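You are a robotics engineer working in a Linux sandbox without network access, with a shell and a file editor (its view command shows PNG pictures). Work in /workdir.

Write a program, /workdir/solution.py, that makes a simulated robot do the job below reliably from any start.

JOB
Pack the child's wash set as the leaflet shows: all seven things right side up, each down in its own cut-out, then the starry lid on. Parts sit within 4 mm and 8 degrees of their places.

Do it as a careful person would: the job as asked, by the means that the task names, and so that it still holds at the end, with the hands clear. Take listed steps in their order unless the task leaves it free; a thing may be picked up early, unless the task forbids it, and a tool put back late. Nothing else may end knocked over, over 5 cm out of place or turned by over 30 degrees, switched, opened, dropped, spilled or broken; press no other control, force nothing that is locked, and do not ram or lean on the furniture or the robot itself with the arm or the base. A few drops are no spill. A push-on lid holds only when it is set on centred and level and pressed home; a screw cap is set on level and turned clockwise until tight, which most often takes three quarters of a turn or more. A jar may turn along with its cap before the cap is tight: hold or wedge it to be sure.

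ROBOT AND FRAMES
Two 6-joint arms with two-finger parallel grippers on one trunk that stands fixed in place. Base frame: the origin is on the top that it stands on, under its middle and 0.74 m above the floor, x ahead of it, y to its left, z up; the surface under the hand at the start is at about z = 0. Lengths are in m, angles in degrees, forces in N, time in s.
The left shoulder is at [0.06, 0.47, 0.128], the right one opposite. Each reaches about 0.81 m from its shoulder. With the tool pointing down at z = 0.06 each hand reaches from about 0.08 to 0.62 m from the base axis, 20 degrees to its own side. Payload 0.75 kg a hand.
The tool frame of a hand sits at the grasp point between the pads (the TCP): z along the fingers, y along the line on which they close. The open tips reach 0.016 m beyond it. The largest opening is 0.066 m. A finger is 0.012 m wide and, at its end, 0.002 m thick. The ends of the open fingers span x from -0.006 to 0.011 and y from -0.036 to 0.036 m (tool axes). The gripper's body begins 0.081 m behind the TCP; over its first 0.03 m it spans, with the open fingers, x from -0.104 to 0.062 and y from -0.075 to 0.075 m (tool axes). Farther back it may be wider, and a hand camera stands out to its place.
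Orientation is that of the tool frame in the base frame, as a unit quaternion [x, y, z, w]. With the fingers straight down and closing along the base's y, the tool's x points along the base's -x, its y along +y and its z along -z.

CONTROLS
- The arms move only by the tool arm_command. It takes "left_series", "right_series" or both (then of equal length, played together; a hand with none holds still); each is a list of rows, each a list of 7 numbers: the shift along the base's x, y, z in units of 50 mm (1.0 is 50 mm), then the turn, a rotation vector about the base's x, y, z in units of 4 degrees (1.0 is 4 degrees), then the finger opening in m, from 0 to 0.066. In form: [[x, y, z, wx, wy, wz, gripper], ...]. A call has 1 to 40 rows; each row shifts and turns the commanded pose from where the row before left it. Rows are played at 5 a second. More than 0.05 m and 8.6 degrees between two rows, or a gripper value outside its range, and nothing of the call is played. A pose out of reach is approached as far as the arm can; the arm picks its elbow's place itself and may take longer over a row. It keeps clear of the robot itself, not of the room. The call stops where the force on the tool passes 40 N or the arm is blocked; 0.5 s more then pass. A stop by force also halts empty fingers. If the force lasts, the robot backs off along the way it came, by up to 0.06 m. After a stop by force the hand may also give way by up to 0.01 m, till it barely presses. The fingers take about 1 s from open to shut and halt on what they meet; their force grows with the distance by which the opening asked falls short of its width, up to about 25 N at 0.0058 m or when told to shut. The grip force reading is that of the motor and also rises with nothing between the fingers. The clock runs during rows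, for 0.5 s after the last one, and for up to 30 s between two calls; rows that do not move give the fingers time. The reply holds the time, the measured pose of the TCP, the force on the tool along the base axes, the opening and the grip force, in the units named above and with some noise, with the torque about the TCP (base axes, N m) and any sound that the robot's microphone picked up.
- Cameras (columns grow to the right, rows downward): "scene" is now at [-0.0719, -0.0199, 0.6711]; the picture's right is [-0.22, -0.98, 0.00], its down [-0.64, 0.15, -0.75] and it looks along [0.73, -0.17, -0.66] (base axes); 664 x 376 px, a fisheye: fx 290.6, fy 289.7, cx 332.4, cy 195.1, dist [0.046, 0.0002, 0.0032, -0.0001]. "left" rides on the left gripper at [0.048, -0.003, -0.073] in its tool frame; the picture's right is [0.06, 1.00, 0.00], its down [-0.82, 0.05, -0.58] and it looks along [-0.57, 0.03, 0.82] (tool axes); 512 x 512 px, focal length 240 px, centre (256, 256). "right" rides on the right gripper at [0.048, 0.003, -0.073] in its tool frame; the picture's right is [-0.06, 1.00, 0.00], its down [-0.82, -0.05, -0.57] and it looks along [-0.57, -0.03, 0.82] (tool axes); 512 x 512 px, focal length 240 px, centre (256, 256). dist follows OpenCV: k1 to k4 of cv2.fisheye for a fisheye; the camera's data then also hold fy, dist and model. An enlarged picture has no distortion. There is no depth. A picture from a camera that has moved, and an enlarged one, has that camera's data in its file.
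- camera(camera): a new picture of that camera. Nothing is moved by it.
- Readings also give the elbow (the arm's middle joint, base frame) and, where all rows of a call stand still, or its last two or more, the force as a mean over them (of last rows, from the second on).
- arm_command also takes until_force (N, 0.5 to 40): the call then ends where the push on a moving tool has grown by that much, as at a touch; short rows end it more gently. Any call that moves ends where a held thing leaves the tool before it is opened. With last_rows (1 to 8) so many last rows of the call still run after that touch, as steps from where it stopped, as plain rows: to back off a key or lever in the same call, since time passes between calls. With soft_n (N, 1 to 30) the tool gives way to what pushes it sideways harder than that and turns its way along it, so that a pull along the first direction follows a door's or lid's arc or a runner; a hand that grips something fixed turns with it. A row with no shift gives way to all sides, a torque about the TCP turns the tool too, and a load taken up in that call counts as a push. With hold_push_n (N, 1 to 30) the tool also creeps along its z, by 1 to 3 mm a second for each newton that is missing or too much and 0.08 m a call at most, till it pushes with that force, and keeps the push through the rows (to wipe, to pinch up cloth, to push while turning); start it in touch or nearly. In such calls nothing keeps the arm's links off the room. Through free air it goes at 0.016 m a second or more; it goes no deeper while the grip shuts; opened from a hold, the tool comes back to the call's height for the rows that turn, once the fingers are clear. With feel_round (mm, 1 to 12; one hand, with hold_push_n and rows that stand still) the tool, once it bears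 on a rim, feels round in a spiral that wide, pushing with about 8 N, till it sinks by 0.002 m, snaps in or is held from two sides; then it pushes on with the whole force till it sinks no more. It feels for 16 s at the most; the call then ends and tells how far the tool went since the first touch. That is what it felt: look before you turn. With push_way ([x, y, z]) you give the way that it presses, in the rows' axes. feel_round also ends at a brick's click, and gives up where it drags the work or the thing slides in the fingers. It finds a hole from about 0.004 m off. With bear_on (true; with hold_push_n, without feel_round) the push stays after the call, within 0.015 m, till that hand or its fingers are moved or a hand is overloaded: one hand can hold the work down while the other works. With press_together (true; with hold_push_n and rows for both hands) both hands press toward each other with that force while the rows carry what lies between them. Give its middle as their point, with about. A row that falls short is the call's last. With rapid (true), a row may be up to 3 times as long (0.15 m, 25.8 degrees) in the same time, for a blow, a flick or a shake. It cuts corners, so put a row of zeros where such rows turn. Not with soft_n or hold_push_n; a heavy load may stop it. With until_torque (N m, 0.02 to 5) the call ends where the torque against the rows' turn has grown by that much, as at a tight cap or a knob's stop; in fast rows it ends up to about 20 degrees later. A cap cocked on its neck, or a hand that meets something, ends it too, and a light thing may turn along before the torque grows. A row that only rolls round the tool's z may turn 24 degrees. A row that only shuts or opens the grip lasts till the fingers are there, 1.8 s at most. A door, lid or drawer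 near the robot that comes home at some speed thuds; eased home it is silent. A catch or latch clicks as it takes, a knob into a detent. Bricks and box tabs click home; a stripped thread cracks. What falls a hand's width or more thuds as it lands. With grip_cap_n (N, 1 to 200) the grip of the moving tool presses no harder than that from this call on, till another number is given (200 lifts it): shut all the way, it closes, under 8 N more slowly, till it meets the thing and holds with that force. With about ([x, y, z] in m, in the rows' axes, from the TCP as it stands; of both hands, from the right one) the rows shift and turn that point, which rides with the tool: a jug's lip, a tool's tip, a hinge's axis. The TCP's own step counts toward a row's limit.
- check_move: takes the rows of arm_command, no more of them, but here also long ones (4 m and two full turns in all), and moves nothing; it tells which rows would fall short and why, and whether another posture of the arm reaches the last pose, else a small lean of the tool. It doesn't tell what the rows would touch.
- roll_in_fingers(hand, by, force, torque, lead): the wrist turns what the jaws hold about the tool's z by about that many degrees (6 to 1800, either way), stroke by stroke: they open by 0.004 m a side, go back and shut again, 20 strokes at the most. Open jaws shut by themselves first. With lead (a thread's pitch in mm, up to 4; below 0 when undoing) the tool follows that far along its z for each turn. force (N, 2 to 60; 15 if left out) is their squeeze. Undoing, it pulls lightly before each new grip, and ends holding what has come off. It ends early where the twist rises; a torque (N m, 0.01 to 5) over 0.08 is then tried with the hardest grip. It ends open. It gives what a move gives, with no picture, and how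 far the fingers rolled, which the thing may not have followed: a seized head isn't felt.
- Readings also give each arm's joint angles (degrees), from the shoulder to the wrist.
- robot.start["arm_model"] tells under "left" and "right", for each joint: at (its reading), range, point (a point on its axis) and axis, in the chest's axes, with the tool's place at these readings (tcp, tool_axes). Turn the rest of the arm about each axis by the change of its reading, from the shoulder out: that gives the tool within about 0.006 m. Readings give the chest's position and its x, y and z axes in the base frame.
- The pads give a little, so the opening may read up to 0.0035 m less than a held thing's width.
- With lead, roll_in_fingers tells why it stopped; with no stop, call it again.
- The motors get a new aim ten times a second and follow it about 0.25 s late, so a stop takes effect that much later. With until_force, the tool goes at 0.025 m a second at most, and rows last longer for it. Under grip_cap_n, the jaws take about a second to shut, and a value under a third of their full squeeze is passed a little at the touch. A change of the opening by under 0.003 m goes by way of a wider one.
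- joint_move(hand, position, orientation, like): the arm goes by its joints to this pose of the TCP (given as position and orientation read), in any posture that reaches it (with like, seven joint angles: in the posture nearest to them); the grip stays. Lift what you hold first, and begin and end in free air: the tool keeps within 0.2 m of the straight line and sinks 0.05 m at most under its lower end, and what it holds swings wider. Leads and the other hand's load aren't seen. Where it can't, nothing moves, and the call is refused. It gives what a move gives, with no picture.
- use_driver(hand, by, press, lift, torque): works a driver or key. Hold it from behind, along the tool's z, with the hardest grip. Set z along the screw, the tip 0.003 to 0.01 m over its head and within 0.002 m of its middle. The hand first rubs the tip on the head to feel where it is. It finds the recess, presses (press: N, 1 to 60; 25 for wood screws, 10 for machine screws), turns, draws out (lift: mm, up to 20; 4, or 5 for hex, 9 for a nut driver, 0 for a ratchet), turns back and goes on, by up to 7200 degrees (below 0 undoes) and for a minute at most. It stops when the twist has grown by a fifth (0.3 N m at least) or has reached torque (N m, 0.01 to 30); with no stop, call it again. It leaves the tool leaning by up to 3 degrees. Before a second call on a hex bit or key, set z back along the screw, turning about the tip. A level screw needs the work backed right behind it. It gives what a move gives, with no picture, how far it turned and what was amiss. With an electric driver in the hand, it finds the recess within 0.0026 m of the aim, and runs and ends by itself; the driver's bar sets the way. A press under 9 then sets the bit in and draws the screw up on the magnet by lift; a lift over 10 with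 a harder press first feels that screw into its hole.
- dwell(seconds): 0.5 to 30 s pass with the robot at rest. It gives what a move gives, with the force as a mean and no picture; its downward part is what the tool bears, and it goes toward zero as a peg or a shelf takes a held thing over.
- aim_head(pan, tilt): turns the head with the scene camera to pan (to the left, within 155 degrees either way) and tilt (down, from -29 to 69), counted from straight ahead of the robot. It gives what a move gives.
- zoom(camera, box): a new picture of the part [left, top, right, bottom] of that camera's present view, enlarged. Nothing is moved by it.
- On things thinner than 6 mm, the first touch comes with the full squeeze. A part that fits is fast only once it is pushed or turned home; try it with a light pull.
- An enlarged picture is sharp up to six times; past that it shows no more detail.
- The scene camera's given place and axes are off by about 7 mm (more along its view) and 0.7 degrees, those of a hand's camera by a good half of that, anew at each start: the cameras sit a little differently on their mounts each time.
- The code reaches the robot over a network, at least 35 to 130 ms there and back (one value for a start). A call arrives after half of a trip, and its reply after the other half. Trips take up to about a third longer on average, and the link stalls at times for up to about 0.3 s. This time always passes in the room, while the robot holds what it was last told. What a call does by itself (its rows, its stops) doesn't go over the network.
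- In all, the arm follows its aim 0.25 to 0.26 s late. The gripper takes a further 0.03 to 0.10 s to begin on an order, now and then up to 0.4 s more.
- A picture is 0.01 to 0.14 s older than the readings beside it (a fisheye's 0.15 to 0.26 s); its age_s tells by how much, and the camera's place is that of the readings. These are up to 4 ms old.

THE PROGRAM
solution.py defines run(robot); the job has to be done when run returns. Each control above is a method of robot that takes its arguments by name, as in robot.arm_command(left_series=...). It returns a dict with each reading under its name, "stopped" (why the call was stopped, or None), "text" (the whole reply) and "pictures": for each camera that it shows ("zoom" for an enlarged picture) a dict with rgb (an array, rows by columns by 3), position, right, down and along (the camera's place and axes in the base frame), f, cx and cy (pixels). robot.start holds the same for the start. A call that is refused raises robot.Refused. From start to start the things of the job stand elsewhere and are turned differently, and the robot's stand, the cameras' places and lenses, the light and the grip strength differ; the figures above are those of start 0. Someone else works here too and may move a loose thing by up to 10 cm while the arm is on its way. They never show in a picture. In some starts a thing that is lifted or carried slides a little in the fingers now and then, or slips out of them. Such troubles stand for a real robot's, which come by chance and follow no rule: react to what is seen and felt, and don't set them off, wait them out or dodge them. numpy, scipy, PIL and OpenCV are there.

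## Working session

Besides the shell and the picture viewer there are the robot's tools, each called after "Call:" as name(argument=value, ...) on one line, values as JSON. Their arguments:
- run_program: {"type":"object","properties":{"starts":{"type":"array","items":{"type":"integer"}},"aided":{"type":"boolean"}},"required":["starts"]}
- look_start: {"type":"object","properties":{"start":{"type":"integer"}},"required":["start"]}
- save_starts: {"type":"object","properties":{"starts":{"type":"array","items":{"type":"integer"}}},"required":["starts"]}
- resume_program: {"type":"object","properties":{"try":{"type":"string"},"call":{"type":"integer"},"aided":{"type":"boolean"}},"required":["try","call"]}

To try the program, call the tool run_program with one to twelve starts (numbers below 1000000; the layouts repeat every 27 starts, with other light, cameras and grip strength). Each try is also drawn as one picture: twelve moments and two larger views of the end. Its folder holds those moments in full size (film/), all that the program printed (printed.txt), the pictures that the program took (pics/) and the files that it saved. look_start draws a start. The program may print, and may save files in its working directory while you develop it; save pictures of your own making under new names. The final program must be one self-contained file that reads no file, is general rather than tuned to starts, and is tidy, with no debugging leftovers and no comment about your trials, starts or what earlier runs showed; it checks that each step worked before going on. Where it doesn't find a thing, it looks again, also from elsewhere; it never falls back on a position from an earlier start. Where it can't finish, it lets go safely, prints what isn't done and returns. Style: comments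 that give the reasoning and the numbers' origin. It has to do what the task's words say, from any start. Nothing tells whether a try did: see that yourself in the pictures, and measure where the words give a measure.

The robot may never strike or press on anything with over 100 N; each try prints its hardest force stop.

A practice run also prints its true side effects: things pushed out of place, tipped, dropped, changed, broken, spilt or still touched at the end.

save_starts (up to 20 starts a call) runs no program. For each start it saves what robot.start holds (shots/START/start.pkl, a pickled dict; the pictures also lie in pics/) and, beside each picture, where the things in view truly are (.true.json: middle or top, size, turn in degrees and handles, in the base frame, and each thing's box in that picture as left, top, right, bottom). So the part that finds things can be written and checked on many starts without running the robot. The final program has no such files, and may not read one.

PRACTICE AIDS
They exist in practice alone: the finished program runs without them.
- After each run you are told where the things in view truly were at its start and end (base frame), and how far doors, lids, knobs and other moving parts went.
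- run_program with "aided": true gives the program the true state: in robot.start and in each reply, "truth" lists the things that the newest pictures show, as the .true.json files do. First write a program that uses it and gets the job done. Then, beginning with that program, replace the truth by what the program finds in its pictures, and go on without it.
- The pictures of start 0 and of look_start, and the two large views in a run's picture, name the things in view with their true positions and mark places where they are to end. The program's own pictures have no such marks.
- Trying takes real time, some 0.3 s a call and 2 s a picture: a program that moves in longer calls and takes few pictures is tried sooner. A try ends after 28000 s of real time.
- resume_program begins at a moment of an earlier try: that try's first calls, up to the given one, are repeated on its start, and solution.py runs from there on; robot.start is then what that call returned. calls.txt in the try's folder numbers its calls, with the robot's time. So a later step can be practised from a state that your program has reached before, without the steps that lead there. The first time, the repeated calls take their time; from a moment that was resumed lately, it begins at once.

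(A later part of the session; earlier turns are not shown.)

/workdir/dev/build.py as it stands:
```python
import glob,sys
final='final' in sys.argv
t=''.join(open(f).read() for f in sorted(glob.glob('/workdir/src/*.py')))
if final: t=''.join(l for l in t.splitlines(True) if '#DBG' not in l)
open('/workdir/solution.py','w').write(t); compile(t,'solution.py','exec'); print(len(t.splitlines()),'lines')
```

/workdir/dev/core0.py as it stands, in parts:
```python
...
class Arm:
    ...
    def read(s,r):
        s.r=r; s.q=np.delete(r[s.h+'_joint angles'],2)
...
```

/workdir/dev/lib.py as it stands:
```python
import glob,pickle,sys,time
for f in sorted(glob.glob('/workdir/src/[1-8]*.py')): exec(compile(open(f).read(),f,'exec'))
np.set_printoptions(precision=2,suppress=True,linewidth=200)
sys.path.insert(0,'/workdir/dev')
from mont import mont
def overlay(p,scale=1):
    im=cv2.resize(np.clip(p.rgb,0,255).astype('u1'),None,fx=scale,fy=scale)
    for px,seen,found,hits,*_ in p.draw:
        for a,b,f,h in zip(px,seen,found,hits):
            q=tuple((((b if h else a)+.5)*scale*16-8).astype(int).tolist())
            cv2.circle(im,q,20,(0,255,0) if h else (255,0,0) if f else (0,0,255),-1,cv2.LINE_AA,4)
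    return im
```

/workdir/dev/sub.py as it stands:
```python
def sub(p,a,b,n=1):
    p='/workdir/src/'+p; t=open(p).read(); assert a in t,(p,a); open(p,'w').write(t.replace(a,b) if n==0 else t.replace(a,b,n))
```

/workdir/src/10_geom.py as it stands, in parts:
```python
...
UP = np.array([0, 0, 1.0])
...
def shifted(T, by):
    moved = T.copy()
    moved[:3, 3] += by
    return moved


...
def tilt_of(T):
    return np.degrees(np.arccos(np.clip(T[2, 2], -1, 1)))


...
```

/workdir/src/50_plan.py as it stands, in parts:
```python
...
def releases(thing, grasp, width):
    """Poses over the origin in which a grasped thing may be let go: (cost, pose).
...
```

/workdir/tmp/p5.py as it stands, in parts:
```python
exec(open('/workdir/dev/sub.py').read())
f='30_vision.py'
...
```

```bash
cd /workdir; cat src/50_plan.py
```

```text
# --------------------------------------------------------------------------------------
# Keeping clear, and choosing grasps
# --------------------------------------------------------------------------------------

CLEAR = 66.0        # height for carrying: 18 mm over the box's rim, the highest thing near
LEANS = (0, 8, 16, 24, 30, 36, -8, -16, -24)


class Obstacles:
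    """Upright or tilted blocks, each grown by a margin for what isn't known about it."""

    def __init__(self, table, without=None, box_open=False):
        blocks = []

        def add(place, corners, margin):
            low, high = np.min(corners, 0), np.max(corners, 0)
            blocks.append((inverse(place @ pose((low + high) / 2)), (high - low) / 2, margin))

        base = np.eye(4)
        add(base, [(-500, -900, -100), (1200, 900, 0)], 3)                  # the table's top
        add(base, [(0, 0, 0), (0, 0, 700)], 58)                             # the head's pole
        add(base, [(-20, -20, -50), (20, 20, -20)], 60)                     # and its foot
        for y in (-470, 470):                                               # the arms' bases
            add(base, [(-15, y - 75, 0), (135, y + 75, 25)], 35)
            add(base, [(60, y, 0), (60, y, 130)], 80)
        # Walls stand 20 mm or more beyond the table; to its right is another, full of things.
        left, far, right = (table.edges.get(name) or usual
                            for name, usual in (('left', 560), ('far', 780), ('right', 580)))
        add(base, [(-500, left + 20, 0), (1200, left + 300, 900)], 12)
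        add(base, [(far + 20, -900, 0), (far + 300, 900, 900)], 12)
        add(base, [(150, -right - 300, 0), (1200, -right - 20, 280)], 10)
        if table.leaflet is not None:
            add(table.leaflet @ pose(ry=27), [(0, -210, 0), (100, 210, 297)], 12)
        if box_open:        # its walls are made thick, so that a finger can't come out beyond them
            for x, y in ((1, 0), (-1, 0), (0, 1), (0, -1)):
                wall = rectangle(*((20, 235) if x else (300, 20)), 140 * x, 107.5 * y)
                add(table.box_place, np.vstack([at_height(wall, 0), at_height(wall, Box.RIM)]), 0)
            loose = table.contents(table.box_place)
        else:
            loose = [(table.box, table.box_place)] if table.box_place is not None else []
        for shape, place in loose + list(table.places.items()):
            if shape is not without:
                for solid in shape.solids:
                    add(place, solid.corners, 2)
        frames, self.halves, self.margins = (np.array(column) for column in zip(*blocks))
        self.axes, self.origins = frames[:, :3, :3].reshape(-1, 3).T, frames[:, :3, 3].ravel()

    def distances(self, points):
        """From each point to each block; negative inside."""
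        beyond = abs(points @ self.axes + self.origins).reshape(len(points), -1, 3) - self.halves
        outside = np.maximum(beyond, 0)
        deepest = np.maximum(np.maximum(beyond[..., 0], beyond[..., 1]), beyond[..., 2])
        return np.sqrt(np.einsum('ijk,ijk->ij', outside, outside)) + np.minimum(deepest, 0) - self.margins

    def hand_gap(self, T, body):
        """The least gap to the gripper's points (body, in the tool frame)."""
        return self.distances(apply(T, body)).min()

    def link_gap(self, arm, q):
        """The least gap to the links. The upper arm leans far back when the hand is near its base.

        There the robot also holds its gripper off, by up to 110 mm from the first axis.
        """
        shoulder, elbow, wrist, tool = joint_frames(arm.side, q)
        gap = self.distances(np.vstack([apply(shoulder, [(0, 0, 290)]), apply(tool, [(0, 0, -150)]),
                                        np.linspace(elbow[:3, 3], wrist[:3, 3], 6)])).min() - 40
        if q[2] < 130:
            return gap
        from_shoulder = np.maximum(apply(tool, gripper_points(WIDEST)) - arm.shoulder, [-np.inf, -np.inf, 0])
        return min(gap, np.linalg.norm(from_shoulder, axis=1).min() - 114)

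    def gap(self, arm, q, body):
        return min(self.hand_gap(arm.as_true(joint_frames(arm.side, q)[3]), body), self.link_gap(arm, q))


def outline_points(thing, z=0.0):
    """The corners of a rectangle round a thing, then points along its sides."""
    low, high = thing.corners.min(0), thing.corners.max(0)
    outline = rectangle(*thing.size[:2], *(low + high)[:2] / 2)
    return np.vstack([at_height(outline, z), flat_border(outline, z, 30)[0]])


def grasp_of(thing, yaw, lean, roll=0):
    """The tool's pose in the thing's frame: leaning along the thing, and rolled across it.

    The camera sees 65 mm behind the fingers, so a longer thing is held nearer to that end.
    """
    back = max(thing.size[0] / 2 - 58, 0) if thing is not LID else 0
    tips = (-back, 0, thing.grip_z + 0.087 * abs(lean) + 0.15 * abs(roll))
    return (pose((thing.grip_x, 0, 0), rz=yaw) @ pose(tips, rx=roll) @ tool_pose((0, 0, 0), 0, lean)
            @ pose(-Fingers.TIP))


def rough_grasps(thing, place, rolls):
    """Grasps from above on whichever faces are nearly upright: (cost, grasp, width).

    A rolled one rolls the thing as it closes, provided that its higher finger gets past the edge.
    """
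    up = place[2, :3]
    level = np.degrees(np.arctan2(up[1], up[0])) + np.arange(0, 180, 30) if thing.turns == ROUND else [0]
    sides = [(pose(rz=yaw)[:3, 1], thing.width) for yaw in level] + [(UP, thing.size[2])]
    shifts = (0, -0.25, 0.25) if thing.size[0] > 90 else (0,)
    for (across, width), sign, shift in product(sides, (1, -1), shifts):
        if abs(across @ up) < 0.57:         # within 35 degrees of level
            frame = pose((thing.grip_x + shift * thing.size[0], 0, (thing.size[2] if across[2] else thing.top) / 2))
            down = unit(across * (across @ up) - up)
            frame[:3, :3] = np.c_[np.cross(sign * across, down), sign * across, down]
            height = np.ptp(thing.solids[0].corners @ down)
            for roll, lean, depth in product(rolls, (0, 15, -15, 30, -30, 45, -45), (2, -1, -4)):
                edge = (width * np.sin(np.radians(abs(roll))) - height * np.cos(np.radians(roll))) / 2
                if depth > edge + 2.5:
                    yield (2 * abs(shift) + (2 - depth) / 12 + abs(roll) / 10,
                           frame @ pose(rx=roll) @ pose(ry=lean) @ pose(depth * UP - Fingers.TIP), width)


def squared(thing, hold, width):
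    """A hold as it is once the pads have turned and centred the thing by the faces that they meet."""
    line = hold[1, :3]      # along which they close, in the thing's frame
    faces = UP if abs(line[2]) > 0.7 else [thing.turns == ROUND or thing is LID, 1, 0]
    axis = np.cross(hold[:3, :3] @ unit(line * faces), [0, 1, 0])
    turn = rotation(unit(axis) * np.degrees(np.arcsin(np.linalg.norm(axis))))
    hold = pose(Fingers.TIP) @ turn @ pose(-Fingers.TIP) @ hold
    return shifted(hold, [0, -apply(hold, UP * width / 2)[1], 0])


def releases(thing, grasp, width):
    """Poses over the origin in which a grasped thing may be let go: (cost, pose).

    Each quarter turn that it then still lacks costs two more moves. The tool can lean by some
    50 degrees; beyond that, the thing is left on an edge from which it tips the rest of the way.
    """
    spin = pose(rz=90 - yaw_of(grasp @ pose(rz=90))) if thing.turns == ROUND else pose()
    for lie, most in product(lies(thing), (56, 45)):
        tool = lie @ spin @ grasp
        excess = max(lean_of(tool) - most, 0)
        tipped = rotation(excess * unit(np.cross(UP, tool[:3, 2]))) @ lie
        weights = abs(tipped[2, :3]) / thing.size       # a block falls on the face with the largest
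        face = abs(lie[2, :3]).argmax()
        sure = weights[face] > 1.33 * np.delete(weights, face).max() and tipped[2, face] * lie[2, face] > 0
        place = tipped @ spin @ pose(-thing.middle)
        floor = min(lowest(thing, place), apply(place @ grasp, gripper_points(width + 10))[:, 2].min() - 2)
        fall = lowest(thing, lie @ spin @ pose(-thing.middle)) - floor
        if sure and fall < 20 and (excess or most == 56):
            yield 8 * tilt_of(lie) / 90 + fall / 3 + excess / 20, shifted(place, -floor * UP)


def headroom(thing, place, T):
    """How far the tips must rise from a grasp to be level with the thing's top."""
    return apply(place, thing.corners)[:, 2].max() - apply(T, Fingers.TIP)[2]


def hover_over(thing, place, grasp):
    """Where the tool has a thing at carrying height, or is well clear of it with empty fingers."""
    T = place @ grasp
    return drawn_back(T, max(CLEAR - lowest(thing, place), headroom(thing, place, T) + 25))


def comfortable(q, slack=0):
    """Within the joints' ranges, with some degrees to spare for corrections. The elbow is straight at 11."""
    return (36 - 2 * slack < q[2] < 170 and q[1] < 66 + slack
            and 15 - slack < q[4] < 119 + slack and abs(q[5]) < 167 + slack)


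def strain(arm, thing, place, grasp, openings, obstacles, slack=0):
    """How awkward a grasp is at a place: about 0 to 3, or infinite. Also the best of the openings.

    The openings come widest first; each narrower one leaves less room for error.
    """
    T, best = place @ grasp, (np.inf, None)
    q = arm.solve(T)
    if not comfortable(q, slack):
        return best
    above = arm.solve(hover_over(thing, place, grasp))
    if not comfortable(above, slack) or abs(q[5] - above[5]) > 90:
        return best
    elbow = max(55 - min(q[2], above[2]), q[2] - 145, 0)
    posture = (lean_of(T) / 33) ** 2 + (elbow / 15) ** 2 + (q[5] / 400) ** 2
    way = [T] + [drawn_back(T, height) for height in (15, 35) if abs(T[2, 1]) > 0.3]     # where that is aslant
    links = min(obstacles.link_gap(arm, q), obstacles.link_gap(arm, above))
    for opening, cost in zip(openings, posture + np.array([0, 0.4, 1.5])):
        if cost < best[0] and links > -4 - slack:
            gap = min(links, *(obstacles.hand_gap(at, gripper_points(opening)) for at in way))
            if gap > -4 - slack and cost + 1.2 * np.exp(-gap / 2.5) < best[0]:
                best = cost + 1.2 * np.exp(-gap / 2.5), opening
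    return best


class Move:
    """One pick and put: the arm, its grasp, the width there, the opening, and the thing's pose to be."""

    def __init__(self, cost, arm=None, grasp=None, width=None, opening=None, goal=None):
        self.cost, self.arm, self.grasp, self.goal = cost, arm, grasp, goal
        self.width, self.opening, self.final = width, opening, False


class Planner:
    """Finds the easiest way to get a thing from where it lies to its place in the box.

    failures: (arm, tool pose) of picks that came to nothing; ones like them count as harder.
    """

    DETOUR = 1.5        # the cost of setting a thing down on the way

    def __init__(self, table, arms, thing, failures=()):
        self.arms, self.thing, self.failures = arms, thing, failures
        self.start, self.home = table.places[thing], table.box_place @ HOMES[thing]
        self.outside = Obstacles(table, thing)
        self.inside = Obstacles(table, thing, box_open=thing is not LID)
        self.around_start = self.inside if table.over_box(apply(self.start, thing.middle)) else self.outside
        self.yaws = range(0, 360, 360 // ROUND if thing.turns == ROUND or thing is LID else 180)
        self.known = {}

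    def pick_cost(self, arm, place, grasp, slack=0):
        """The cost of a pick, and the opening for it."""
        span = LID.width if self.thing is LID else np.ptp(self.thing.corners @ grasp[:3, 1])
        openings = [min(round(span) + room, WIDEST) for room in (18, 8, 4)]
        if place is not self.start:
            return strain(arm, self.thing, place, grasp, openings, self.outside)
        cost, opening = strain(arm, self.thing, place, grasp, openings, self.around_start, slack)
        return cost + sum(arm is other and np.linalg.norm(to_step(inverse(T) @ place @ grasp)[3:]) < 20
                          for other, T in self.failures), opening

    def put_cost(self, arm, place, grasp, opening=None):
        return strain(arm, self.thing, place, grasp, [opening or self.thing.width + 3],
                      self.inside if place is self.home else self.outside)

    def remembered(self, cost_of, arm, place, yaw, lean, roll):
        key = cost_of, arm, id(place), yaw % 360, lean, roll
            self.known[key] = cost_of(arm, place, grasp_of(self.thing, yaw, lean, roll))

    def picks(self, start, rolls, limit):
        """The grasps that suit an upright thing and cost less than a limit."""
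        for arm, lean, yaw, roll in product(self.arms, LEANS, self.yaws, rolls):
            if 2 * (lean / 33) ** 2 < limit:
                cost, opening = self.remembered(self.pick_cost, arm, start, yaw, lean, roll)
                cost += abs(roll) / 10 + 0.1 * (lean < 0)
                if cost < limit:
                    yield cost, arm, yaw, lean, roll, opening

    def best(self, start, goal, limit=np.inf):
        """The cheapest single move under a limit."""
        best, thing = Move(limit), self.thing
        # A rolled grasp reaches farther but holds askew; it only serves to fetch a thing nearer.
        rolls = (0, 8, -8, 15, -15) if goal is not self.home and len(self.yaws) == 2 else (0,)
        for pick, arm, yaw, lean, roll, opening in sorted(self.picks(start, rolls, limit), key=lambda p: p[0]):
            for turn in range(0, 360, 360 // thing.turns) if pick < best.cost else ():
                cost = pick + self.remembered(self.put_cost, arm, goal, yaw + turn, lean, 0)[0]
                if cost < best.cost:
                    best = Move(cost, arm, grasp_of(thing, yaw, lean, roll), thing.width, opening, goal @ pose(rz=turn))
        return best

    @cached_property
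    def spots(self):
        """Poses on the table where the thing would have room, with that room."""
        outline = outline_points(self.thing)
        spots = [pose((x, y, 0), rz=yaw) for x in range(100, 540, 40) for y in range(-440, 480, 40)
                 for yaw in range(0, 360 // self.thing.turns, 30)] + [levelled(self.start)]
        rooms = [self.outside.distances(apply(spot, outline))[:, 1:].min() for spot in spots]
        return [(spot, room) for spot, room in zip(spots, rooms) if room > 14 or spot is spots[-1] and room > 0]

    def plan(self):
        move = self.way_home() if tilt_of(self.start) < 30 else Move(np.inf)
        if not move.arm and self.thing is not LID:
            move = self.rescue((0,), 0)
        if not move.arm and self.thing is not LID:
            move = self.rescue((0, 15, -15, 23, -23, 30, -30), 4)
        if not move.arm:
            raise Setback(f'no hand can get at the {self.thing.name} and its place')
        return move

    def way_home(self):
        """Straight home if that is easy enough, else to a spot from which it will be."""
        best = self.best(self.start, self.home)
        best.final, total = True, best.cost
        if total < self.DETOUR + 1 or not any(self.picks(self.start, (0, 15, -15), np.inf)):
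            return best
        between_arms = sorted((spot for spot, _ in self.spots),
                              key=lambda spot: np.linalg.norm((spot[:2, 3] - [260, 0]) * [0.6, 1]))
        for n, spot in enumerate(between_arms[:800]):
            if total < self.DETOUR + 1 or (n > 250 and best.arm):
                break
            onward = self.best(spot, self.home, total - self.DETOUR)
            there = onward.arm and self.best(self.start, spot, total - self.DETOUR - onward.cost)
            if there and there.arm:
                best, total = there, there.cost + onward.cost + self.DETOUR
        return best

    def rescue(self, rolls, slack):
        """Gets a thing that lies badly into the open, and as nearly upright as one move can."""
        thing, options, best = self.thing, [], Move(np.inf)
        for (extra, grasp, width), arm in product(rough_grasps(thing, self.start, rolls), self.arms):
            cost, opening = self.pick_cost(arm, self.start, grasp, slack)
            if opening:
                held = inverse(squared(thing, inverse(grasp), width))
                least = min((cost for cost, _ in releases(thing, held, width)), default=np.inf)
                options.append((extra + cost + least, held, Move(extra + cost, arm, grasp, width, opening)))
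        for least, held, move in sorted(options, key=lambda option: option[0])[:40]:
            if least < best.cost:
                cost, move.goal = self.set_down(move.arm, held, move.width, best.cost - move.cost)
                move.cost += cost
                best = best if move.goal is None else move
        return best

    def set_down(self, arm, grasp, width, limit=np.inf):
        """The cost and the pose in which the grasped thing is best left on the table, if under a limit."""
        goal = None
        spots = sorted(((2 * np.exp(-room / 25) + np.linalg.norm(spot[:2, 3] - [300, 150 * arm.side]) / 300, spot)
                        for spot, room in self.spots), key=lambda spot: spot[0])
        spots = [(cost, spot @ pose(rz=turn)) for cost, spot in spots[:400]
                 for turn in range(0, 360, max(360 // self.thing.turns, 30))][:600]
        for lie_cost, lie in sorted(releases(self.thing, grasp, width), key=lambda release: release[0]):
            for spot_cost, spot in spots:
                if lie_cost + spot_cost + (lean_of(lie @ grasp) / 33) ** 2 >= limit:
                    break
                place = spot @ shifted(lie, self.thing.middle * [1, 1, 0])
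                cost = lie_cost + spot_cost + self.put_cost(arm, place, grasp, width + 10)[0]
                if cost < limit:
                    limit, goal = cost, place
        return limit, goal


def sweep(arm, goal, turn, via, share):
    """Tool poses, a row apart, along an arc about the shoulder, with the load kept level.

    turn: of the tool about the vertical. via: a place on the way, or None, and share: how
    much of the turn is made before it.
    """
    start = arm.tool
    rest = to_step(pose(rz=-turn) @ goal @ inverse(start))[3:]
    stops = [(start[:3, 3], 0)] + ([] if via is None else [(via, share)]) + [(goal[:3, 3], 1)]
    stops = np.array([(np.hypot(x, y), np.arctan2(y, x), z, part)
                      for (x, y, z), part in ((place - arm.shoulder, part) for place, part in stops)])
    poses = []
    for a, b in zip(stops, stops[1:]):
        length = np.linalg.norm((b - a)[:3] * [1, max(a[0], b[0]), 1])
        count = int(max(length / 30, (b - a)[3] * np.hypot(turn, np.linalg.norm(rest)) / 6.5)) + 1
        for along in np.r_[np.arange(count) + 0.5, count] / count:      # half steps at both ends
            radius, azimuth, z, part = a + (b - a) * along
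            T = pose(rz=turn * part) @ rotation(rest * part) @ start
            T[:3, 3] = arm.shoulder + [radius * np.cos(azimuth), radius * np.sin(azimuth), z]
            poses.append(T)
    return poses


def ways(arm, goal):
    """Paths in joint angles: arcs, straight there or by way of open places, then the joints' own line."""
    turn = wrap(yaw_of(goal @ pose(rz=90)) - yaw_of(arm.tool @ pose(rz=90)))
    height = max(arm.tool[2, 3], goal[2, 3])
    vias = [(None, 0)] + [(np.array([x, arm.side * y, z]), share) for z in (height, max(height, 210))
                          for x, y in ((300, 200), (300, 80), (380, 330), (240, 300), (230, 130))
                          for share in (0.5, 0, 1)]
    for (via, share), whole_turn in product(vias, (turn, turn - np.copysign(360, turn))):
        yield map(arm.solve, sweep(arm, goal, whole_turn, via, share))
    end = arm.solve(goal)
    yield np.linspace(arm.joints, end, int(abs(end - arm.joints).max() / 4) + 2)[1:]


def travel(arm, goal, table):
    """Takes the hand, with what it holds, to a pose in free air by the first clear way."""
    obstacles, body = Obstacles(table, arm.held), gripper_points(max(arm.opening, arm.asked))
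    if arm.held:
        body = np.vstack([body] + [apply(arm.hold, outline_points(arm.held, z)) for z in (0, arm.held.top)])
    if not comfortable(arm.solve(goal), 6):
        raise Setback(f'the {arm.hand} arm is at the end of its reach')
    if obstacles.hand_gap(arm.tool, body) < -5:
        arm.rise(40)
    enough = min(8, obstacles.gap(arm, arm.joints, body) - 2, obstacles.gap(arm, arm.solve(goal), body) - 2)
    best, best_gap = None, enough - 8
    for way in ways(arm, goal):
        path, gap = [arm.joints], np.inf
        for q in way:
            smooth = in_range(q, path[-1]) and abs(q - path[-1]).max() < 30
            gap = min(gap, obstacles.gap(arm, q, body)) if smooth else -np.inf
            path.append(q)
            if gap <= best_gap:
                break
        if gap > best_gap:
            best, best_gap = path[1:], gap
        if best_gap >= enough:
            break
    note('travel', arm.hand, goal[:3, 3], 'gap', best_gap, 'of', enough, 'rows', best and len(best))  #DBG
    if best is None:
        arm.rise(min(40, 250 - arm.tool[2, 3]))     # the next try starts from higher up
        raise Setback(f'the {arm.hand} arm has no clear way')
    arm.follow(best)
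```

```bash
cd /workdir; cat src/60_job.py | head -330
```

```text
# --------------------------------------------------------------------------------------
# Handling a thing
# --------------------------------------------------------------------------------------

NEAR = [6, 6, 6, 1.5, 1.5, 5]           # spread of a guess for a thing under the hand
TRACKED = [2, 2, 2, 0.5, 0.5, 0.5]      # and for one just seen, after a small move
GAP = 4.0                               # height over the edge at which a thing is lined up
EMPTY = 8.0                             # fingers that shut farther than this hold nothing


def misfit(thing, place, goal):
    """How far, sideways, the worst corner of a thing's foot is from where it should be."""
    corners = np.zeros((1, 3)) if thing.turns == ROUND else outline_points(thing)[:4]
    return abs(apply(inverse(goal) @ place, corners) - corners)[:, :2].max()


def foot_heights(thing, place, goal):
    """How far the four corners of a thing's foot are above where they should be."""
    return apply(inverse(goal) @ place, outline_points(thing)[:4])[:, 2]


def nearest_home(thing, place):
    """Of the thing's fitting poses in the box, the one turned most like a pose in the box."""
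    turn = 360 / thing.turns
    return HOMES[thing] @ pose(rz=turn * round(yaw_of(place) / turn))


def sight(arm, thing, table):
    """Finds the thing under the hovering hand, provided that nobody has moved it far."""
    expected, astray = table.places[thing], thing in table.astray
    middle = apply(expected, thing.middle)
    picture = arm.look(block_round(thing, expected, 40))
    hidden = None if thing is LID else table.walls_before(picture, middle)
    yaws = [end + by for end in ((0, 180) if thing.turns == 2 else (0,)) for by in (0, -3, 3, -6, 6)]
    flat = not astray or abs(expected[2, :3]).max() > 0.999 and lowest(thing, expected) < 3
    found = locate(thing, picture, expected, 32, yaws, NEAR if flat else ANYHOW, hidden, (-6, 0, 6))
    if astray and not (flat and found and found.share > 0.85):
        found = found and right_way(thing, picture, found, ANYHOW, hidden, tumbled=True)
        if not found or found.share < 0.75:
            found = best_fit(thing, picture, [found, locate_tumbled(thing, picture, middle, 24, hidden)])
    note('sight', thing.name, found and (found.score, found.share, found.hits, to_step(inverse(expected) @ found.place)))  #DBG
    if not found:
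        raise Setback(f"the {thing.name} isn't where it was")
    return found.place @ pose(rz=-yaw_of(inverse(expected) @ found.place) * (thing.turns == ROUND))


def track(arm, thing, place, table):
    """The thing's pose from a new picture, after a short move of the hand."""
    picture = arm.look(block_round(thing, place, 10))
    hidden = None if thing is LID else table.walls_before(picture, apply(place, thing.middle))
    found = fit(thing, picture, place, [3, 3, 3, 1, 1, 1], (12, 8, 5, 3, 3), hidden)
    if found.share < 0.75:      # the hand may truly have moved otherwise than it reads
        wider = fit(thing, picture, place, [5, 5, 4, 1, 1, 2], (30, 24, 15, 8, 5, 3, 3), hidden)
        found = wider if wider.share > found.share + 0.1 else found
    note('track', thing.name, found.share, found.hits, to_step(inverse(place) @ found.place))  #DBG
    if found.share < 0.4 and thing not in table.astray:
        raise Setback(f'I lost sight of the {thing.name}')
    return found.place if found.share > 0.4 else place


def check_grip(arm):
    if arm.opening < EMPTY:
        raise Setback(f'the {arm.held.name} slipped out of the fingers')


def find_held(arm, doubt, picture=None):
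    """Finds the held thing. It may have slid between the pads, or swung about them.

    doubt: by how many mm it may have done so since it was last seen.
    """
    picture = picture or arm.look(block_round(arm.held, arm.load, 12))
    thing, hold = arm.held, squared(arm.held, arm.hold, arm.opening + 1)
    guess, tips = arm.tool @ hold, inverse(hold) @ pose(Fingers.TIP)
    best = fit(thing, picture, guess, spread_about(tips, [doubt, 0.4, doubt, 0.8, 1.5 * doubt, 0.8]),
               (12, 8, 5, 3, 3))
    for swing, z, x in product((0, -10, 10, -22, 22), (0, 5), (0, -5, 5)):
        if best.share > (0.85 if swing == 0 else 0.75):
            break
        found = fit(thing, picture, guess, spread_about(tips, [8, 0.4, 8, 0.8, 20, 0.8]), (14, 10, 6, 4, 3, 3),
                    start=guess @ tips @ pose((x, 0, z), ry=swing) @ inverse(tips))
        if found.share > best.share + 0.08:
            best = found
    note('held', thing.name, best.share, best.hits, to_step(inverse(guess) @ best.place), arm.opening)  #DBG
    if best.share < 0.35:
        raise Setback(f"I can't make out the {thing.name} in the fingers")
    arm.hold = inverse(arm.tool) @ best.place


def glance_at_load(arm):
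    """Whether the hold is known, after a look. The lid is too large for the hand's camera."""
    try:
        if arm.held is not LID:
            find_held(arm, 4)
        return True
    except Setback:
        return False


def pick(thing, place, move, table):
    """From the hover to just over the thing, then round it, with a fresh look at each height."""
    arm = move.arm
    for height in (headroom(thing, place, place @ move.grasp) + 6, 0):
        arm.settle(drawn_back(place @ move.grasp, height), 1.2)
        place = track(arm, thing, place, table)
    if np.linalg.norm((place @ move.grasp - arm.tool)[:3, 3]) > 1.5:
        arm.settle(place @ move.grasp, 1.0)
    hold = inverse(arm.tool) @ place
    table.astray.add(thing)     # until it is seen to be well put down
    arm.grip(0)
    note('gripped', thing.name, arm.opening, to_step(move.grasp @ hold))  #DBG
    # The pads give by up to 3.5 mm. From top to bottom, a thing isn't as wide everywhere.
    if not -(5 if move.width == thing.width else 16) < arm.opening - move.width < 4:
        raise Setback(f'the fingers closed to {arm.opening:.0f} mm on the {thing.name}')
    arm.held, arm.hold = thing, squared(thing, hold, arm.opening + 1)
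    arm.rise(CLEAR - lowest(thing, table.places[thing]))
    check_grip(arm)
    glance_at_load(arm)


def carry(arm, goal, table):
    """Takes the held thing to carrying height over a goal."""
    travel(arm, shifted(goal, (CLEAR - lowest(arm.held, goal)) * UP) @ inverse(arm.hold), table)
    check_grip(arm)


def let_go(arm, opening):
    """Opens, and draws back till the fingertips are clear of the thing and of the box's rim."""
    top = max(apply(arm.load, arm.held.corners)[:, 2].max(), CLEAR) if arm.held else CLEAR
    arm.held = None
    arm.grip(opening)
    arm.rise(top + 8 - apply(arm.tool, Fingers.TIP)[2])


def put_on_table(arm, goal, table):
    """The table's height under the hand is known to 10 mm or so, so it is felt for.

    The arm is soft, at 0.5 N a mm: a step that falls short presses with 5 N at the most.
    """
    carry(arm, goal, table)
    thing, seen = arm.held, glance_at_load(arm)
    down = goal @ inverse(arm.hold)
    under_gripper = apply(down, gripper_points(arm.opening))[:, 2].min()
    arm.settle(shifted(down, 14 * UP), 2)
    for height in np.arange(8, max(-17, -under_gripper - 1), -6):
        arm.nudge(shifted(down, height * UP), free=False)
        note('  down', height, arm.load[2, 3] - goal[2, 3] - height)  #DBG
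        if arm.load[2, 3] - goal[2, 3] > height + 3.5:
            break
    table.places[thing] = goal
    let_go(arm, arm.opening + 12)
    if seen and tilt_of(goal) < 1:
        table.astray.discard(thing)


def see_box(picture, guess, hidden, table):
    """The box in a hand's picture, where it may be some way from where the readings put it."""
    found = fit(table.box, picture, guess, NEAR, (10, 8, 5, 3, 3), hidden)
    searches = (lambda: fit(table.box, picture, guess, NEAR, (24, 24, 15, 8, 4, 3, 3), hidden),
                lambda: locate(table.box, picture, guess, 30, (-4, -2, 0, 2, 4), NEAR, hidden, (-5, 5), 8))
    for search in searches:     # shading on the walls can pass for an edge, so nearer is likelier
        other = found.share < 0.8 and search()
        if other and other.share > found.share + 0.06:
            found = other
    note('box sight', found.score, found.share, found.hits, to_step(inverse(guess) @ found.place))  #DBG
    if found.share < 0.5:
        raise Setback("the box isn't where it was")
    return found.place


def see_lid(guess, box_place, table, arms):
    """The poses of the lid and the box. The lid hides the box from the hand, so the head looks."""
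    picture = table.head.look(np.vstack([block_round(LID, guess, 15), block_round(table.box, box_place, 15)]))
    for arm in arms:
        picture.hidden |= arm.mask(picture, load=False)
    # Both are teal, so the lid's edge doesn't show where the box lies behind it.
    top = picture.cover(apply(guess, LID.solids[0].corners[4:]), 0)
    beneath = picture.mask([(table.box, box_place)], 3) & (1 - top)
    lid = fit(LID, picture, guess, [6, 6, 6, 2, 2, 2], (12, 8, 5, 3, 3), beneath)
    if lid.share < 0.6:
        lid = locate(LID, picture, guess, 30, range(-9, 10, 3), [6, 6, 10, 5, 5, 4], beneath, (-8, 8), 10)
    if not lid:
        raise Setback('I lost sight of the lid')
    box = fit(table.box, picture, box_place, [2, 2, 0.05, 0.02, 0.02, 1], (8, 5, 3, 3),
              picture.mask([(LID, lid.place)], 8))
    note('lid', lid.share, lid.hits, to_step(inverse(guess) @ lid.place), 'box', box.share, box.hits, to_step(inverse(box_place) @ box.place))  #DBG
    if box.misses > 1.5 * box.hits + 15:        # under a lid that is down, next to none of it may show
        raise Setback("the box isn't where it was")
    return lid.place, box.place if box.share > 0.4 else box_place


class Insertion:
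    """Takes the held thing to its place: into its cut-out or, if it is the lid, onto the box.

    The thing and the box are always found in one picture, so that the camera's errors cancel.
    """

    def __init__(self, arm, goal, table):
        self.arm, self.table, self.thing = arm, table, arm.held
        self.box_place, self.home = table.box_place, inverse(table.box_place) @ goal
        self.depth = (Box.RIM if self.thing is LID else Box.INSERT) - self.home[2, 3]

    def goal(self, height=0.0):
        return self.box_place @ self.home @ pose(height * UP)

    def hidden(self, picture):
        return picture.mask([(self.thing, self.arm.load)] + self.table.contents(self.box_place), 5)

    def first_look(self):
        if self.thing is LID:
            self.look()
        else:
            picture = self.arm.look()
            find_held(self.arm, 2, picture)
            self.box_place = see_box(picture, self.box_place, self.hidden(picture), self.table)

    def look(self):
        arm, thing = self.arm, self.thing
        check_grip(arm)
        if thing is LID:
            place, self.box_place = see_lid(arm.load, self.box_place, self.table, [arm])
            arm.hold = inverse(arm.tool) @ place
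            return
        picture = arm.look(np.vstack([block_round(thing, arm.load, 10), block_round(thing, self.goal(), 60)]))
        find_held(arm, 1, picture)
        found = fit(self.table.box, picture, self.box_place, spread_about(self.home, TRACKED),
                    hidden=self.hidden(picture))
        note('box', found.share, found.hits, to_step(inverse(self.goal()) @ found.place @ self.home))  #DBG
        if found.share < 0.35:
            raise Setback('I lost sight of the box')
        self.box_place = found.place

    def tool_for(self, height):
        """The tool pose that has the thing so high over its place.

        A slight tilt does no harm and isn't measured well, so it is left as it is.
        """
        arm = self.arm
        step = to_step(inverse(arm.load) @ self.goal(height))
        step[3:5] *= abs(step[3:5]) > (0.3 if self.thing is LID else 1.2)
        step[5] *= self.thing.turns != ROUND
        return arm.load @ from_step(step) @ inverse(arm.hold)

    def check_hold(self):
        """A thing that has slid in the fingers needs another pose of the arm than was planned."""
        arm, thing = self.arm, self.thing
        place = self.table.box_place @ self.home
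        obstacles = Obstacles(self.table, thing, box_open=thing is not LID)
        if not strain(arm, thing, place, inverse(arm.hold), [thing.width + 3], obstacles, slack=5)[1]:
            raise Setback(f'the {thing.name} has slid too far in the fingers')

    def line_up(self):
        """There is 1.5 mm to spare, and each move scatters by 1 mm; so the demand eases with each."""
        height = self.depth + GAP
        for looks in range(7):
            heights = foot_heights(self.thing, self.arm.load, self.goal(height))
            left = heights.mean()
            note('  lined', misfit(self.thing, self.arm.load, self.goal(height)), to_step(inverse(self.goal(height)) @ self.arm.load))  #DBG
            if (misfit(self.thing, self.arm.load, self.goal(height)) < 0.65 + 0.15 * looks
                    and left < 2.5 and np.ptp(heights) < 5 + looks):
                break
            self.check_hold()
            long_way = left > 15        # such a move ends less exactly, so it is aimed a little high
            self.arm.settle(self.tool_for(height + 3 * long_way), 1.0 if long_way else 0.7)
            self.look()

    def run(self):
        """Lines the thing up just over its place and lowers it; again, if it catches on the edge."""
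        arm, thing = self.arm, self.thing
        carry(arm, self.goal(), self.table)
        self.first_look()
        for _ in range(5):
            self.line_up()
            arm.nudge(self.tool_for(0), free=False)
            self.look()
            left = foot_heights(thing, arm.load, self.goal()).max()
            note('  lowered', left, to_step(inverse(self.goal()) @ arm.load), arm.force)  #DBG
            if left < self.depth - 4:
                if left > 2.5:
                    arm.nudge(shifted(arm.tool, -left * UP), free=False)
                return
            arm.nudge(shifted(arm.tool, (GAP + max(self.depth - left, 0)) * UP), free=False)
            self.look()
        raise Setback(f"the {thing.name} doesn't go down into its place")


def is_seated(thing, found, box_place):
    """A thing can't jam in its cut-out: it is on the floor, or has an edge on the insert.

    That edge is then 10 mm too high and its middle 5 mm. The other limits are the task's.
    """
    home = box_place @ nearest_home(thing, inverse(box_place) @ found.place)
    off, heights = inverse(home) @ found.place, foot_heights(thing, found.place, home)
    note('seat', thing.name, found.share, found.hits, to_step(off))  #DBG
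    return (found.share > 0.35 and heights.max() < 7.5 and heights.mean() < 3 and tilt_of(off) < 15
            and np.linalg.norm(off[:2, 3]) < 4 and abs(yaw_of(off)) < 8)


def confirm_packed(arm, thing, place, box_place, table):
    """Looks from above at a thing that nothing holds, and counts it as packed if it is seated."""
    picture = arm.look(block_round(thing, place, 90))
    hidden = picture.mask([(thing, place)] + table.contents(box_place), 6)
    box_place = see_box(picture, box_place, hidden, table)
    found = fit(thing, picture, place, [3, 3, 4, 2, 2, 2], (12, 10, 8, 5, 3, 3),
                table.walls_before(picture, apply(place, thing.middle)))
    if is_seated(thing, found, box_place):
        table.set_packed(thing, nearest_home(thing, inverse(box_place) @ found.place))
    return thing in table.packed


# --------------------------------------------------------------------------------------
# The job
# --------------------------------------------------------------------------------------

class Job:
    TRIES = 8       # for one thing, before the others get their turn; then as many again

    def __init__(self, robot):
        self.robot, self.table = robot, Table(robot)
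        self.arms = [Arm(robot, 'left'), Arm(robot, 'right')]
        self.tries, self.failures, self.doubted = Counter(), [], set()
        self.lid_on = False

    def attempt(self, step, *arguments):
        try:
            step(*arguments)
            return True
        except Exception as trouble:    # a setback, a refused call, or a picture that makes no sense
            print(f'Setback: {trouble}.')
```

```bash
cd /workdir; cat src/60_job.py | tail -n +331; cat src/90_run.py
```

```text
            if not isinstance(trouble, Setback): import traceback; traceback.print_exc(); print('BUG', traceback.format_exc())  #DBG
            note('SETBACK', trouble)  #DBG
            return False

    def park(self, arm):
        """Up and to the side, where the head sees the table past it. A load is kept lower."""
        goal = tool_pose((300, 400 * arm.side - 20, 170 if arm.held else 300), 0)
        if np.linalg.norm((arm.tool - goal)[:3, 3]) > 30:
            arm.rise(CLEAR - (lowest(arm.held, arm.load) if arm.held else apply(arm.tool, Fingers.TIP)[2]))
            travel(arm, goal, self.table)

    def clear(self, arm):
        """Whatever went before, leaves the hand empty and parked."""
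        if not arm.in_step:
            arm.resume()
        if arm.asked == 0:
            arm.grip(0)         # a stop may have halted the fingers
        if arm.held and arm.opening < EMPTY:
            self.table.places[arm.held], arm.held = levelled(arm.load), None
        elif arm.held:
            self.park(arm)
            self.table.survey(self.arms)
            goal = Planner(self.table, [arm], arm.held).set_down(arm, inverse(arm.hold), arm.opening)[1]
            put_on_table(arm, self.table.places[arm.held] if goal is None else goal, self.table)
        elif arm.asked == 0 and arm.opening > EMPTY:
            let_go(arm, arm.opening + 8)
        self.park(arm)

    def clear_both(self):
        for arm in sorted(self.arms, key=lambda arm: arm.held is not None):
            self.clear(arm)

    def views(self, arm, point):
        """Goes to each easy pose in turn from which the hand's camera looks down on a point."""
        way = unit((point - arm.shoulder) * [1, 1, 0])
        for back, height, lean in ((75, 200, 15), (150, 180, 25), (230, 160, 35), (300, 150, 40)):
            view = tool_pose((*(point - back * way)[:2], height), np.degrees(np.arctan2(way[1], way[0])), lean)
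            q = arm.solve(view)
            if comfortable(q, -5) and Obstacles(self.table).gap(arm, q, gripper_points(WIDEST)) > 15:
                arm.asked = WIDEST
                travel(arm, view, self.table)
                yield arm.look()

    def calibrate(self, arm):
        """Learns how far the arm's readings are off, from a view of the box as the head found it."""
        table = self.table
        self.clear_both()
        arm.find_fingertips()
        table.survey(self.arms)
        place = table.box_place
        for picture in self.views(arm, place[:3, 3]):
            found = locate(table.box, picture, place, 60, range(-9, 10, 3), [15, 15, 15, 4, 4, 4],
                           heights=(-10, 10), rough=20)
            note('level', arm.hand, found and (found.score, found.share, found.hits))  #DBG
            if found and found.share > 0.6:
                read, true = arm.read, place @ inverse(found.place) @ arm.tool
                self.park(arm)
                if not table.survey(self.arms) or misfit(table.box, table.box_place, place) > 3:
                    raise Setback('the box has been moved')
                arm.correct(read, true)
                note('   error', arm.shift, Rotation.from_matrix(arm.turn).as_rotvec(degrees=True))  #DBG
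                return
        raise Setback(f"the {arm.hand} hand's camera doesn't find the box")

    def find(self, thing):
        """With the head; failing that with the hands, as the box may hide it from the head."""
        table = self.table
        if table.survey(self.arms, thing):
            return
        points = apply(table.box_place, at_height(np.vstack([[0, 0], rectangle(380, 320)]), 0))
        if thing in table.places:
            points = np.vstack([points, table.places[thing][:3, 3]])
        for arm in self.arms:
            for point in points:
                picture = next(self.views(arm, point), None)
                if picture and table.find(thing, [picture], arm.look):
                    return
            self.park(arm)
        self.tries[thing] += 3
        raise Setback(f"I can't find the {thing.name}")

    def approach(self, thing):
        """Hovers over the thing: (its pose, the move). Plans anew if it lies otherwise than thought."""
        table = self.table
        for _ in range(3):
            expected = table.places[thing]
            move = Planner(table, [arm for arm in self.arms if arm.ready], thing, self.failures).plan()
            note('MOVE', thing.name, move.arm.hand, move.cost, move.final, 'lean', lean_of(expected @ move.grasp), 'opening', move.opening, 'goal', to_step(move.goal))  #DBG
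            for arm in self.arms:
                if arm is not move.arm:
                    self.park(arm)
            self.failures.append((move.arm, expected @ move.grasp))     # till it has worked
            move.arm.asked = move.opening
            travel(move.arm, hover_over(thing, expected, move.grasp), table)
            place = sight(move.arm, thing, table)
            if (np.linalg.norm((apply(place, thing.middle) - apply(expected, thing.middle))[:2]) < 14
                    and np.linalg.norm(to_step(inverse(expected) @ place)[3:]) < 8):
                return place, move
            self.failures.pop()
            table.record(thing, place)
        raise Setback(f"I can't make out how the {thing.name} lies")

    def check_contents(self):
        """Before the lid goes on: the box's pose as exactly as the head can tell, and a look inside.

        The hands see better than the head, so the head may doubt each thing only once.
        """
        table = self.table
        picture = table.head.look(block_round(table.box, table.box_place, 15))
        picture.hidden |= picture.mask([(LID, table.places[LID])], 12)
        contents = table.contents(table.box_place)
        box = fit(table.box, picture, table.box_place, ON_TABLE, (8, 5, 3, 3), picture.mask(contents))
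        note('box close', box.share, box.hits, to_step(inverse(table.box_place) @ box.place))  #DBG
        table.box_place = box.place
        for thing, place in table.contents(box.place):
            found = fit(thing, picture, place, [2, 2, 2, 2, 2, 2], (8, 5, 3, 3),
                        table.walls_before(picture, apply(place, thing.middle)))
            if found.hits + found.misses > 15 and not is_seated(thing, found, box.place) and thing not in self.doubted:
                self.doubted.add(thing)
                table.set_packed(thing, None)
                raise Setback(f'the {thing.name} seems to be out of its place')

    def check_lid(self):
        """A lid that has caught on the rim is 9 mm too high at its middle, and 4 degrees aslant."""
        table = self.table
        place, table.box_place = see_lid(table.places[LID], table.box_place, table, self.arms)
        off = inverse(table.box_place @ HOMES[LID]) @ place
        note('lid seat', to_step(off))  #DBG
        self.lid_on = abs(off[2, 3]) < 5 and np.linalg.norm(off[:2, 3]) < 8 and tilt_of(off) < 2 and abs(yaw_of(off)) < 8
        return self.lid_on

    def put_home(self, arm, goal):
        thing, table = arm.held, self.table
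        insertion = Insertion(arm, goal, table)
        insertion.run()
        if thing is LID:
            table.places[LID], table.box_place = insertion.goal(), insertion.box_place
            let_go(arm, thing.width + 16)
            self.park(arm)
            seated = self.check_lid()
        else:
            table.places[thing] = goal
            let_go(arm, thing.width + 4)    # the box's wall leaves some fingers no more room
            seated = confirm_packed(arm, thing, insertion.goal(), insertion.box_place, table)
        if not seated:
            raise Setback(f"the {thing.name} isn't down in its place")

    def advance(self, thing):
        """One look over the table and one move of the thing: home, or to where it can go home from."""
        table = self.table
        self.clear_both()
        if len(self.failures) > 1:
            table.astray.add(thing)
        self.find(thing)
        in_box = table.over_box(apply(table.places[thing], thing.middle))
        if thing is LID and not in_box:
            self.check_contents()
        elif thing is LID and self.attempt(self.check_lid) and self.lid_on:
            return
        place, move = self.approach(thing)
        if not (in_box and thing is not LID and confirm_packed(move.arm, thing, place, table.box_place, table)):
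            pick(thing, place, move, table)
            if move.final:
                self.put_home(move.arm, move.goal)
            else:
                put_on_table(move.arm, move.goal, table)
        self.failures.clear()

    def undone(self):
        return [thing for thing in THINGS if thing not in self.table.packed] + [LID] * (not self.lid_on)

    def run(self):
        try:
            for arm in self.arms * 3:
                if not arm.ready:
                    self.attempt(self.calibrate, arm)
            while self.undone() and any(arm.ready for arm in self.arms):
                thing = min(self.undone()[:-1] or [LID], key=lambda thing: self.tries[thing] // self.TRIES)
                if self.tries[thing] >= 2 * self.TRIES:
                    break
                self.tries[thing] += 1
                self.attempt(self.advance, thing)
        finally:
            any(self.attempt(self.clear_both) for _ in range(3))
            names = ', '.join(thing.name for thing in self.undone())
            print(f'Not done: {names}.' if names else 'The set is packed and the lid is on.')


def run(robot):
    try:  #DBG
        Job(robot).run()  #DBG
    finally:  #DBG
        print('time', CLOCK[0]); dbg_save()  #DBG
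    return  #DBG
    Job(robot).run()
```

```bash
cd /workdir; cp -r src hist/src8; python3 - <<'E'
exec(open('/workdir/dev/sub.py').read())
sub('50_plan.py', '''def releases(thing, grasp, width):
    """Poses over the origin in which a grasped thing may be let go: (cost, pose).

    Each quarter turn that it then still lacks costs two more moves. The tool can lean by some
    50 degrees; beyond that, the thing is left on an edge from which it tips the rest of the way.
    """''', '''def releases(thing, grasp, width, before):
    """Poses over the origin in which a grasped thing may be let go: (cost, pose).

    Each quarter turn that it then still lacks costs two more moves, and so does leaving it on
    the same wrong face as before. The tool can lean by some 50 degrees; beyond that, the thing
    is left on an edge from which it tips the rest of the way.
    """''')
sub('50_plan.py', '''        if sure and fall < 20 and (excess or most == 56):
            yield 8 * tilt_of(lie) / 90 + fall / 3 + excess / 20, shifted(place, -floor * UP)''',
'''        lacking = tilt_of(lie) / 90 + (tilt_of(lie) > 45 and lie[2, :3] @ before[2, :3] > 0.9)
        if sure and fall < 20 and (excess or most == 56):
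            yield 8 * lacking + fall / 3 + excess / 20, shifted(place, -floor * UP)''')
sub('50_plan.py', 'releases(thing, held, width)), default', 'releases(thing, held, width, self.start)), default')
sub('50_plan.py', 'sorted(releases(self.thing, grasp, width), key', 'sorted(releases(self.thing, grasp, width, self.start), key')
E
python3 dev/build.py; cat tmp/t9.py | head -60; cat tmp/e5.py
```

```text
2200 lines
exec(open('dev/lib.py').read())
import json
names={'shampoo':'travel shampoo','soap carton':'honey soap carton','lid':'starry lid'}
class R: pass
def layout(s):
    r=R(); r.start=pickle.load(open(f'shots/{s}/start.pkl','rb')); tr={}
    for c in('scene','left','right'):
        j=json.load(open(f'shots/{s}/pics/000_{c}.true.json')); tr.update({t['name']:t for t in (j if isinstance(j,list) else j['things'])})
    P=lambda n:pose(np.r_[tr[n]['centre'][:2],0]*1e3,rz=tr[n]['yaw'])
    t=Table(r); t.box_place=P('wash set box'); t.edges={'left':565}
    if 'wash set leaflet' in tr: t.leaflet=P('wash set leaflet')@pose(rz=90)@pose((-96.5,0,0))
    t.places={th:P(names.get(th.name,th.name)) for th in THINGS+[LID] if names.get(th.name,th.name) in tr}
    t.edges['left']=max(565,max(X[1,3] for X in t.places.values())+100)
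    return t,[Arm(r,'left'),Arm(r,'right')]
if __name__=='__main__':
  for s in map(int,sys.argv[1:]):
    t,arms=layout(s); o=[]; t0=time.time()
    for th in THINGS+[LID]:
        if th not in t.places: o.append('?'); continue
        w=''
        try:
            for k in range(3):
                m=Planner(t,arms,th).plan(); T=t.places[th]@m.grasp
                w+='%s%+.0f/%.1f%s'%(m.arm.hand[0],np.degrees(np.arcsin(-m.grasp[2,0])),m.cost,'' if m.opening>=min(66,th.width+18) else 'n')
                if m.final: break
                t.places[th]=m.goal; w+='>'
        except Setback as e: w+='FAIL'
        o.append(w); pass
        if th is not LID: t.set_packed(th,HOMES[th])
    print(s,'  '.join(o),'%.0fs'%(time.time()-t0),flush=True)
import random
def run(robot):
    global carry
    rnd=random.Random(int(abs(robot.start['left_position'][0])*1e7)+SEED)
    victims=set(rnd.sample(THINGS+[LID],NDROP)); real_carry=carry
    def carry(arm,goal,table):
        thing=arm.held
        if thing not in victims: return real_carry(arm,goal,table)
        victims.discard(thing)
        def play(commands):
            del arm.play
            rows=arm.rows(commands)[:40]; k=rnd.randrange(len(rows))
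            rows=[r[:6]+[(thing.width+8)/1000 if i>=k else 0.0] for i,r in enumerate(rows)][:k+4]
            arm.take_readings(robot.arm_command(**{arm.hand+'_series':rows}))
            arm.take_readings(robot.arm_command(**{arm.hand+'_series':[[0]*6+[(thing.width+8)/1000]]*3}))
            arm.command,arm.in_step=arm.joints,False
            r=robot.camera(camera='scene'); next(COUNTER)
            t=[(x['centre'],x.get('tilt')) for x in r.get('truth',[]) if x['name'].endswith(thing.name)]
            print('DROP',thing.name,t); note('DROP',thing.name,t)
            raise Setback('dropped')
        arm.play=play
        real_carry(arm,goal,table)
    try: Job(robot).run()
    finally: print('time', CLOCK[0]); dbg_save()
SEED,NDROP=1,3
```

```bash
cd /workdir; (python3 tmp/t9.py $(seq 0 13) > tmp/o1.txt 2>&1 &  python3 tmp/t9.py $(seq 14 26) > tmp/o2.txt 2>&1; wait); cat tmp/o1.txt tmp/o2.txt
```

```text
0 l+0/0.1>r+24/2.2  l-16/0.7>r-8/0.5  l+16/0.8  l+0/0.2>r+0/0.6n  l+0/0.3  l+24/1.3  r+0/0.1  r+8/0.2 61s
1 l+0/0.6  l-24/1.6  l+0/0.1  l+8/0.3  l+16/1.7  l+16/0.5  l+0/0.2>r+16/0.7  r+0/0.0 4s
2 l+0/0.6  l-8/0.4  l+8/0.2  l+0/0.1  l+24/1.5  l+8/0.2  l+0/0.2  r+16/1.1 2s
3 l+0/0.6  l-8/0.5  l+0/0.1  l+0/0.1  l-8/0.6  l-24/1.3  l-8/0.4  r+0/0.1 2s
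4 l+0/0.6  l+16/0.9  l+0/0.1  l-16/0.8  l+0/0.2  l+16/0.6  l+0/0.1>r+8/0.6  r+16/0.5 3s
5 l+16/1.6  l-8/0.5  l+8/0.4  l+0/0.1  l+0/0.2  l+0/0.1  l+0/0.5  r+16/1.0 2s
6 l+0/0.6  l+30/1.8  l+0/0.1  l+16/0.8  l+0/0.2  l+0/0.1  r+8/0.4  r+8/0.2 2s
7 l+8/0.5>r+0/0.6  l-8/0.7  l+24/1.2  l+0/0.1  l+8/0.4  l+0/0.1  l+0/0.2  r+16/0.5 7s
8 l+0/0.6  l-8/0.4  l+0/0.1  l+0/0.1  l+8/0.3  l+0/0.3  l+8/0.6  r+8/0.2 2s
9 l+0/0.6  l-8/0.4  l+0/0.1  l+16/2.6  l+0/0.2  l+0/0.2  l+16/1.1  r+8/0.3 8s
10 l+8/0.8  r+24/1.1  l+0/0.2>r+0/0.6  l+0/0.3>r-8/0.5  l+0/0.1>r+0/0.2  l+0/0.1>r+0/0.1  l+8/0.3>r+0/0.2  r+0/0.0 6s
11 l+16/1.6  l+24/1.8  l+0/0.1  l-16/0.8  l+0/0.2  l+0/0.1  l+8/0.6  r+0/0.0 2s
12 r+24/2.3>r+8/0.7  l+0/0.1>r-8/0.4  l+0/0.1  l+24/1.3  l+0/0.2  l+0/0.1  l+16/0.8  r+0/0.1 12s
13 l+0/2.0>l+0/0.6  l-8/0.4  l+0/0.1  l+0/0.2  l+8/0.5  l+0/0.1  r+24/2.2  r+8/0.2 8s
14 l+0/0.6  l-8/0.4  l+0/0.1  l+8/0.7n  l+0/0.2  l+0/0.1  l-16/0.9  r+24/1.7 5s
15 l+0/0.6  l-8/0.4  l+16/0.7  l-8/0.5  l+0/0.1>r+16/0.9  l+16/0.5  l+0/0.2  r+24/1.1 17s
16 l+0/0.6  l+8/0.8  l+0/0.1  l+23/3.6>r+0/0.1  l+0/1.4>r+0/0.2  l+24/1.2  l+0/0.2>r+0/0.2  r+0/0.1 27s
17 l+0/0.6  l-8/0.8  l+0/0.1  l+0/0.2  l+8/0.3  l+0/0.1  r+30/3.4  r-16/1.0 13s
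18 l+0/0.6  l+8/0.7  l-8/1.9  l-8/0.5>r+8/0.4  l-16/0.8>r+16/0.8  r+0/0.1  r+8/0.5  r+0/0.1 12s
19 l+0/0.6  l+24/1.2  l+0/0.1  l-16/0.7>l+8/0.3  l+36/3.4  l-8/0.7  l+8/0.3  r+0/0.1 13s
20 l+0/0.6  l-8/0.5  l+0/0.1  l+8/0.4  l+8/0.5  l+16/0.6  r+24/2.0  r+0/0.1 2s
21 l+0/0.6  l-8/0.4  l+0/0.1  l+16/0.7  l+0/0.2  l+0/0.1  l+16/0.8  r+30/2.4 2s
22 l+0/0.6  l+16/0.6  l+0/0.1  l+24/1.3>l+0/0.1  l-16/0.8  l+0/0.1  l+0/0.1  r+8/0.3 9s
23 l+30/3.3  l-8/0.6  l+24/1.3  r+30/2.3  l-8/0.7  l+0/0.1  l+0/0.2  r+0/0.1 8s
24 l+0/0.6  l-8/0.4  l+0/0.1  l+0/0.2  l+8/0.3  l+0/0.1  l+0/0.1  r+8/0.4 1s
25 l+8/0.7  r-8/0.5  l+0/0.1  l+24/1.1  r+24/2.1  l+0/0.1  l+16/0.8  r+8/0.2 2s
26 l+8/1.5  l+24/2.2  l+0/0.1>r+8/0.2  l+0/0.2>r+8/0.4  l+0/0.1>r+8/0.3  l+0/0.1>r+8/0.2  l+0/0.2>r+8/0.4  r+0/0.1 5s
```

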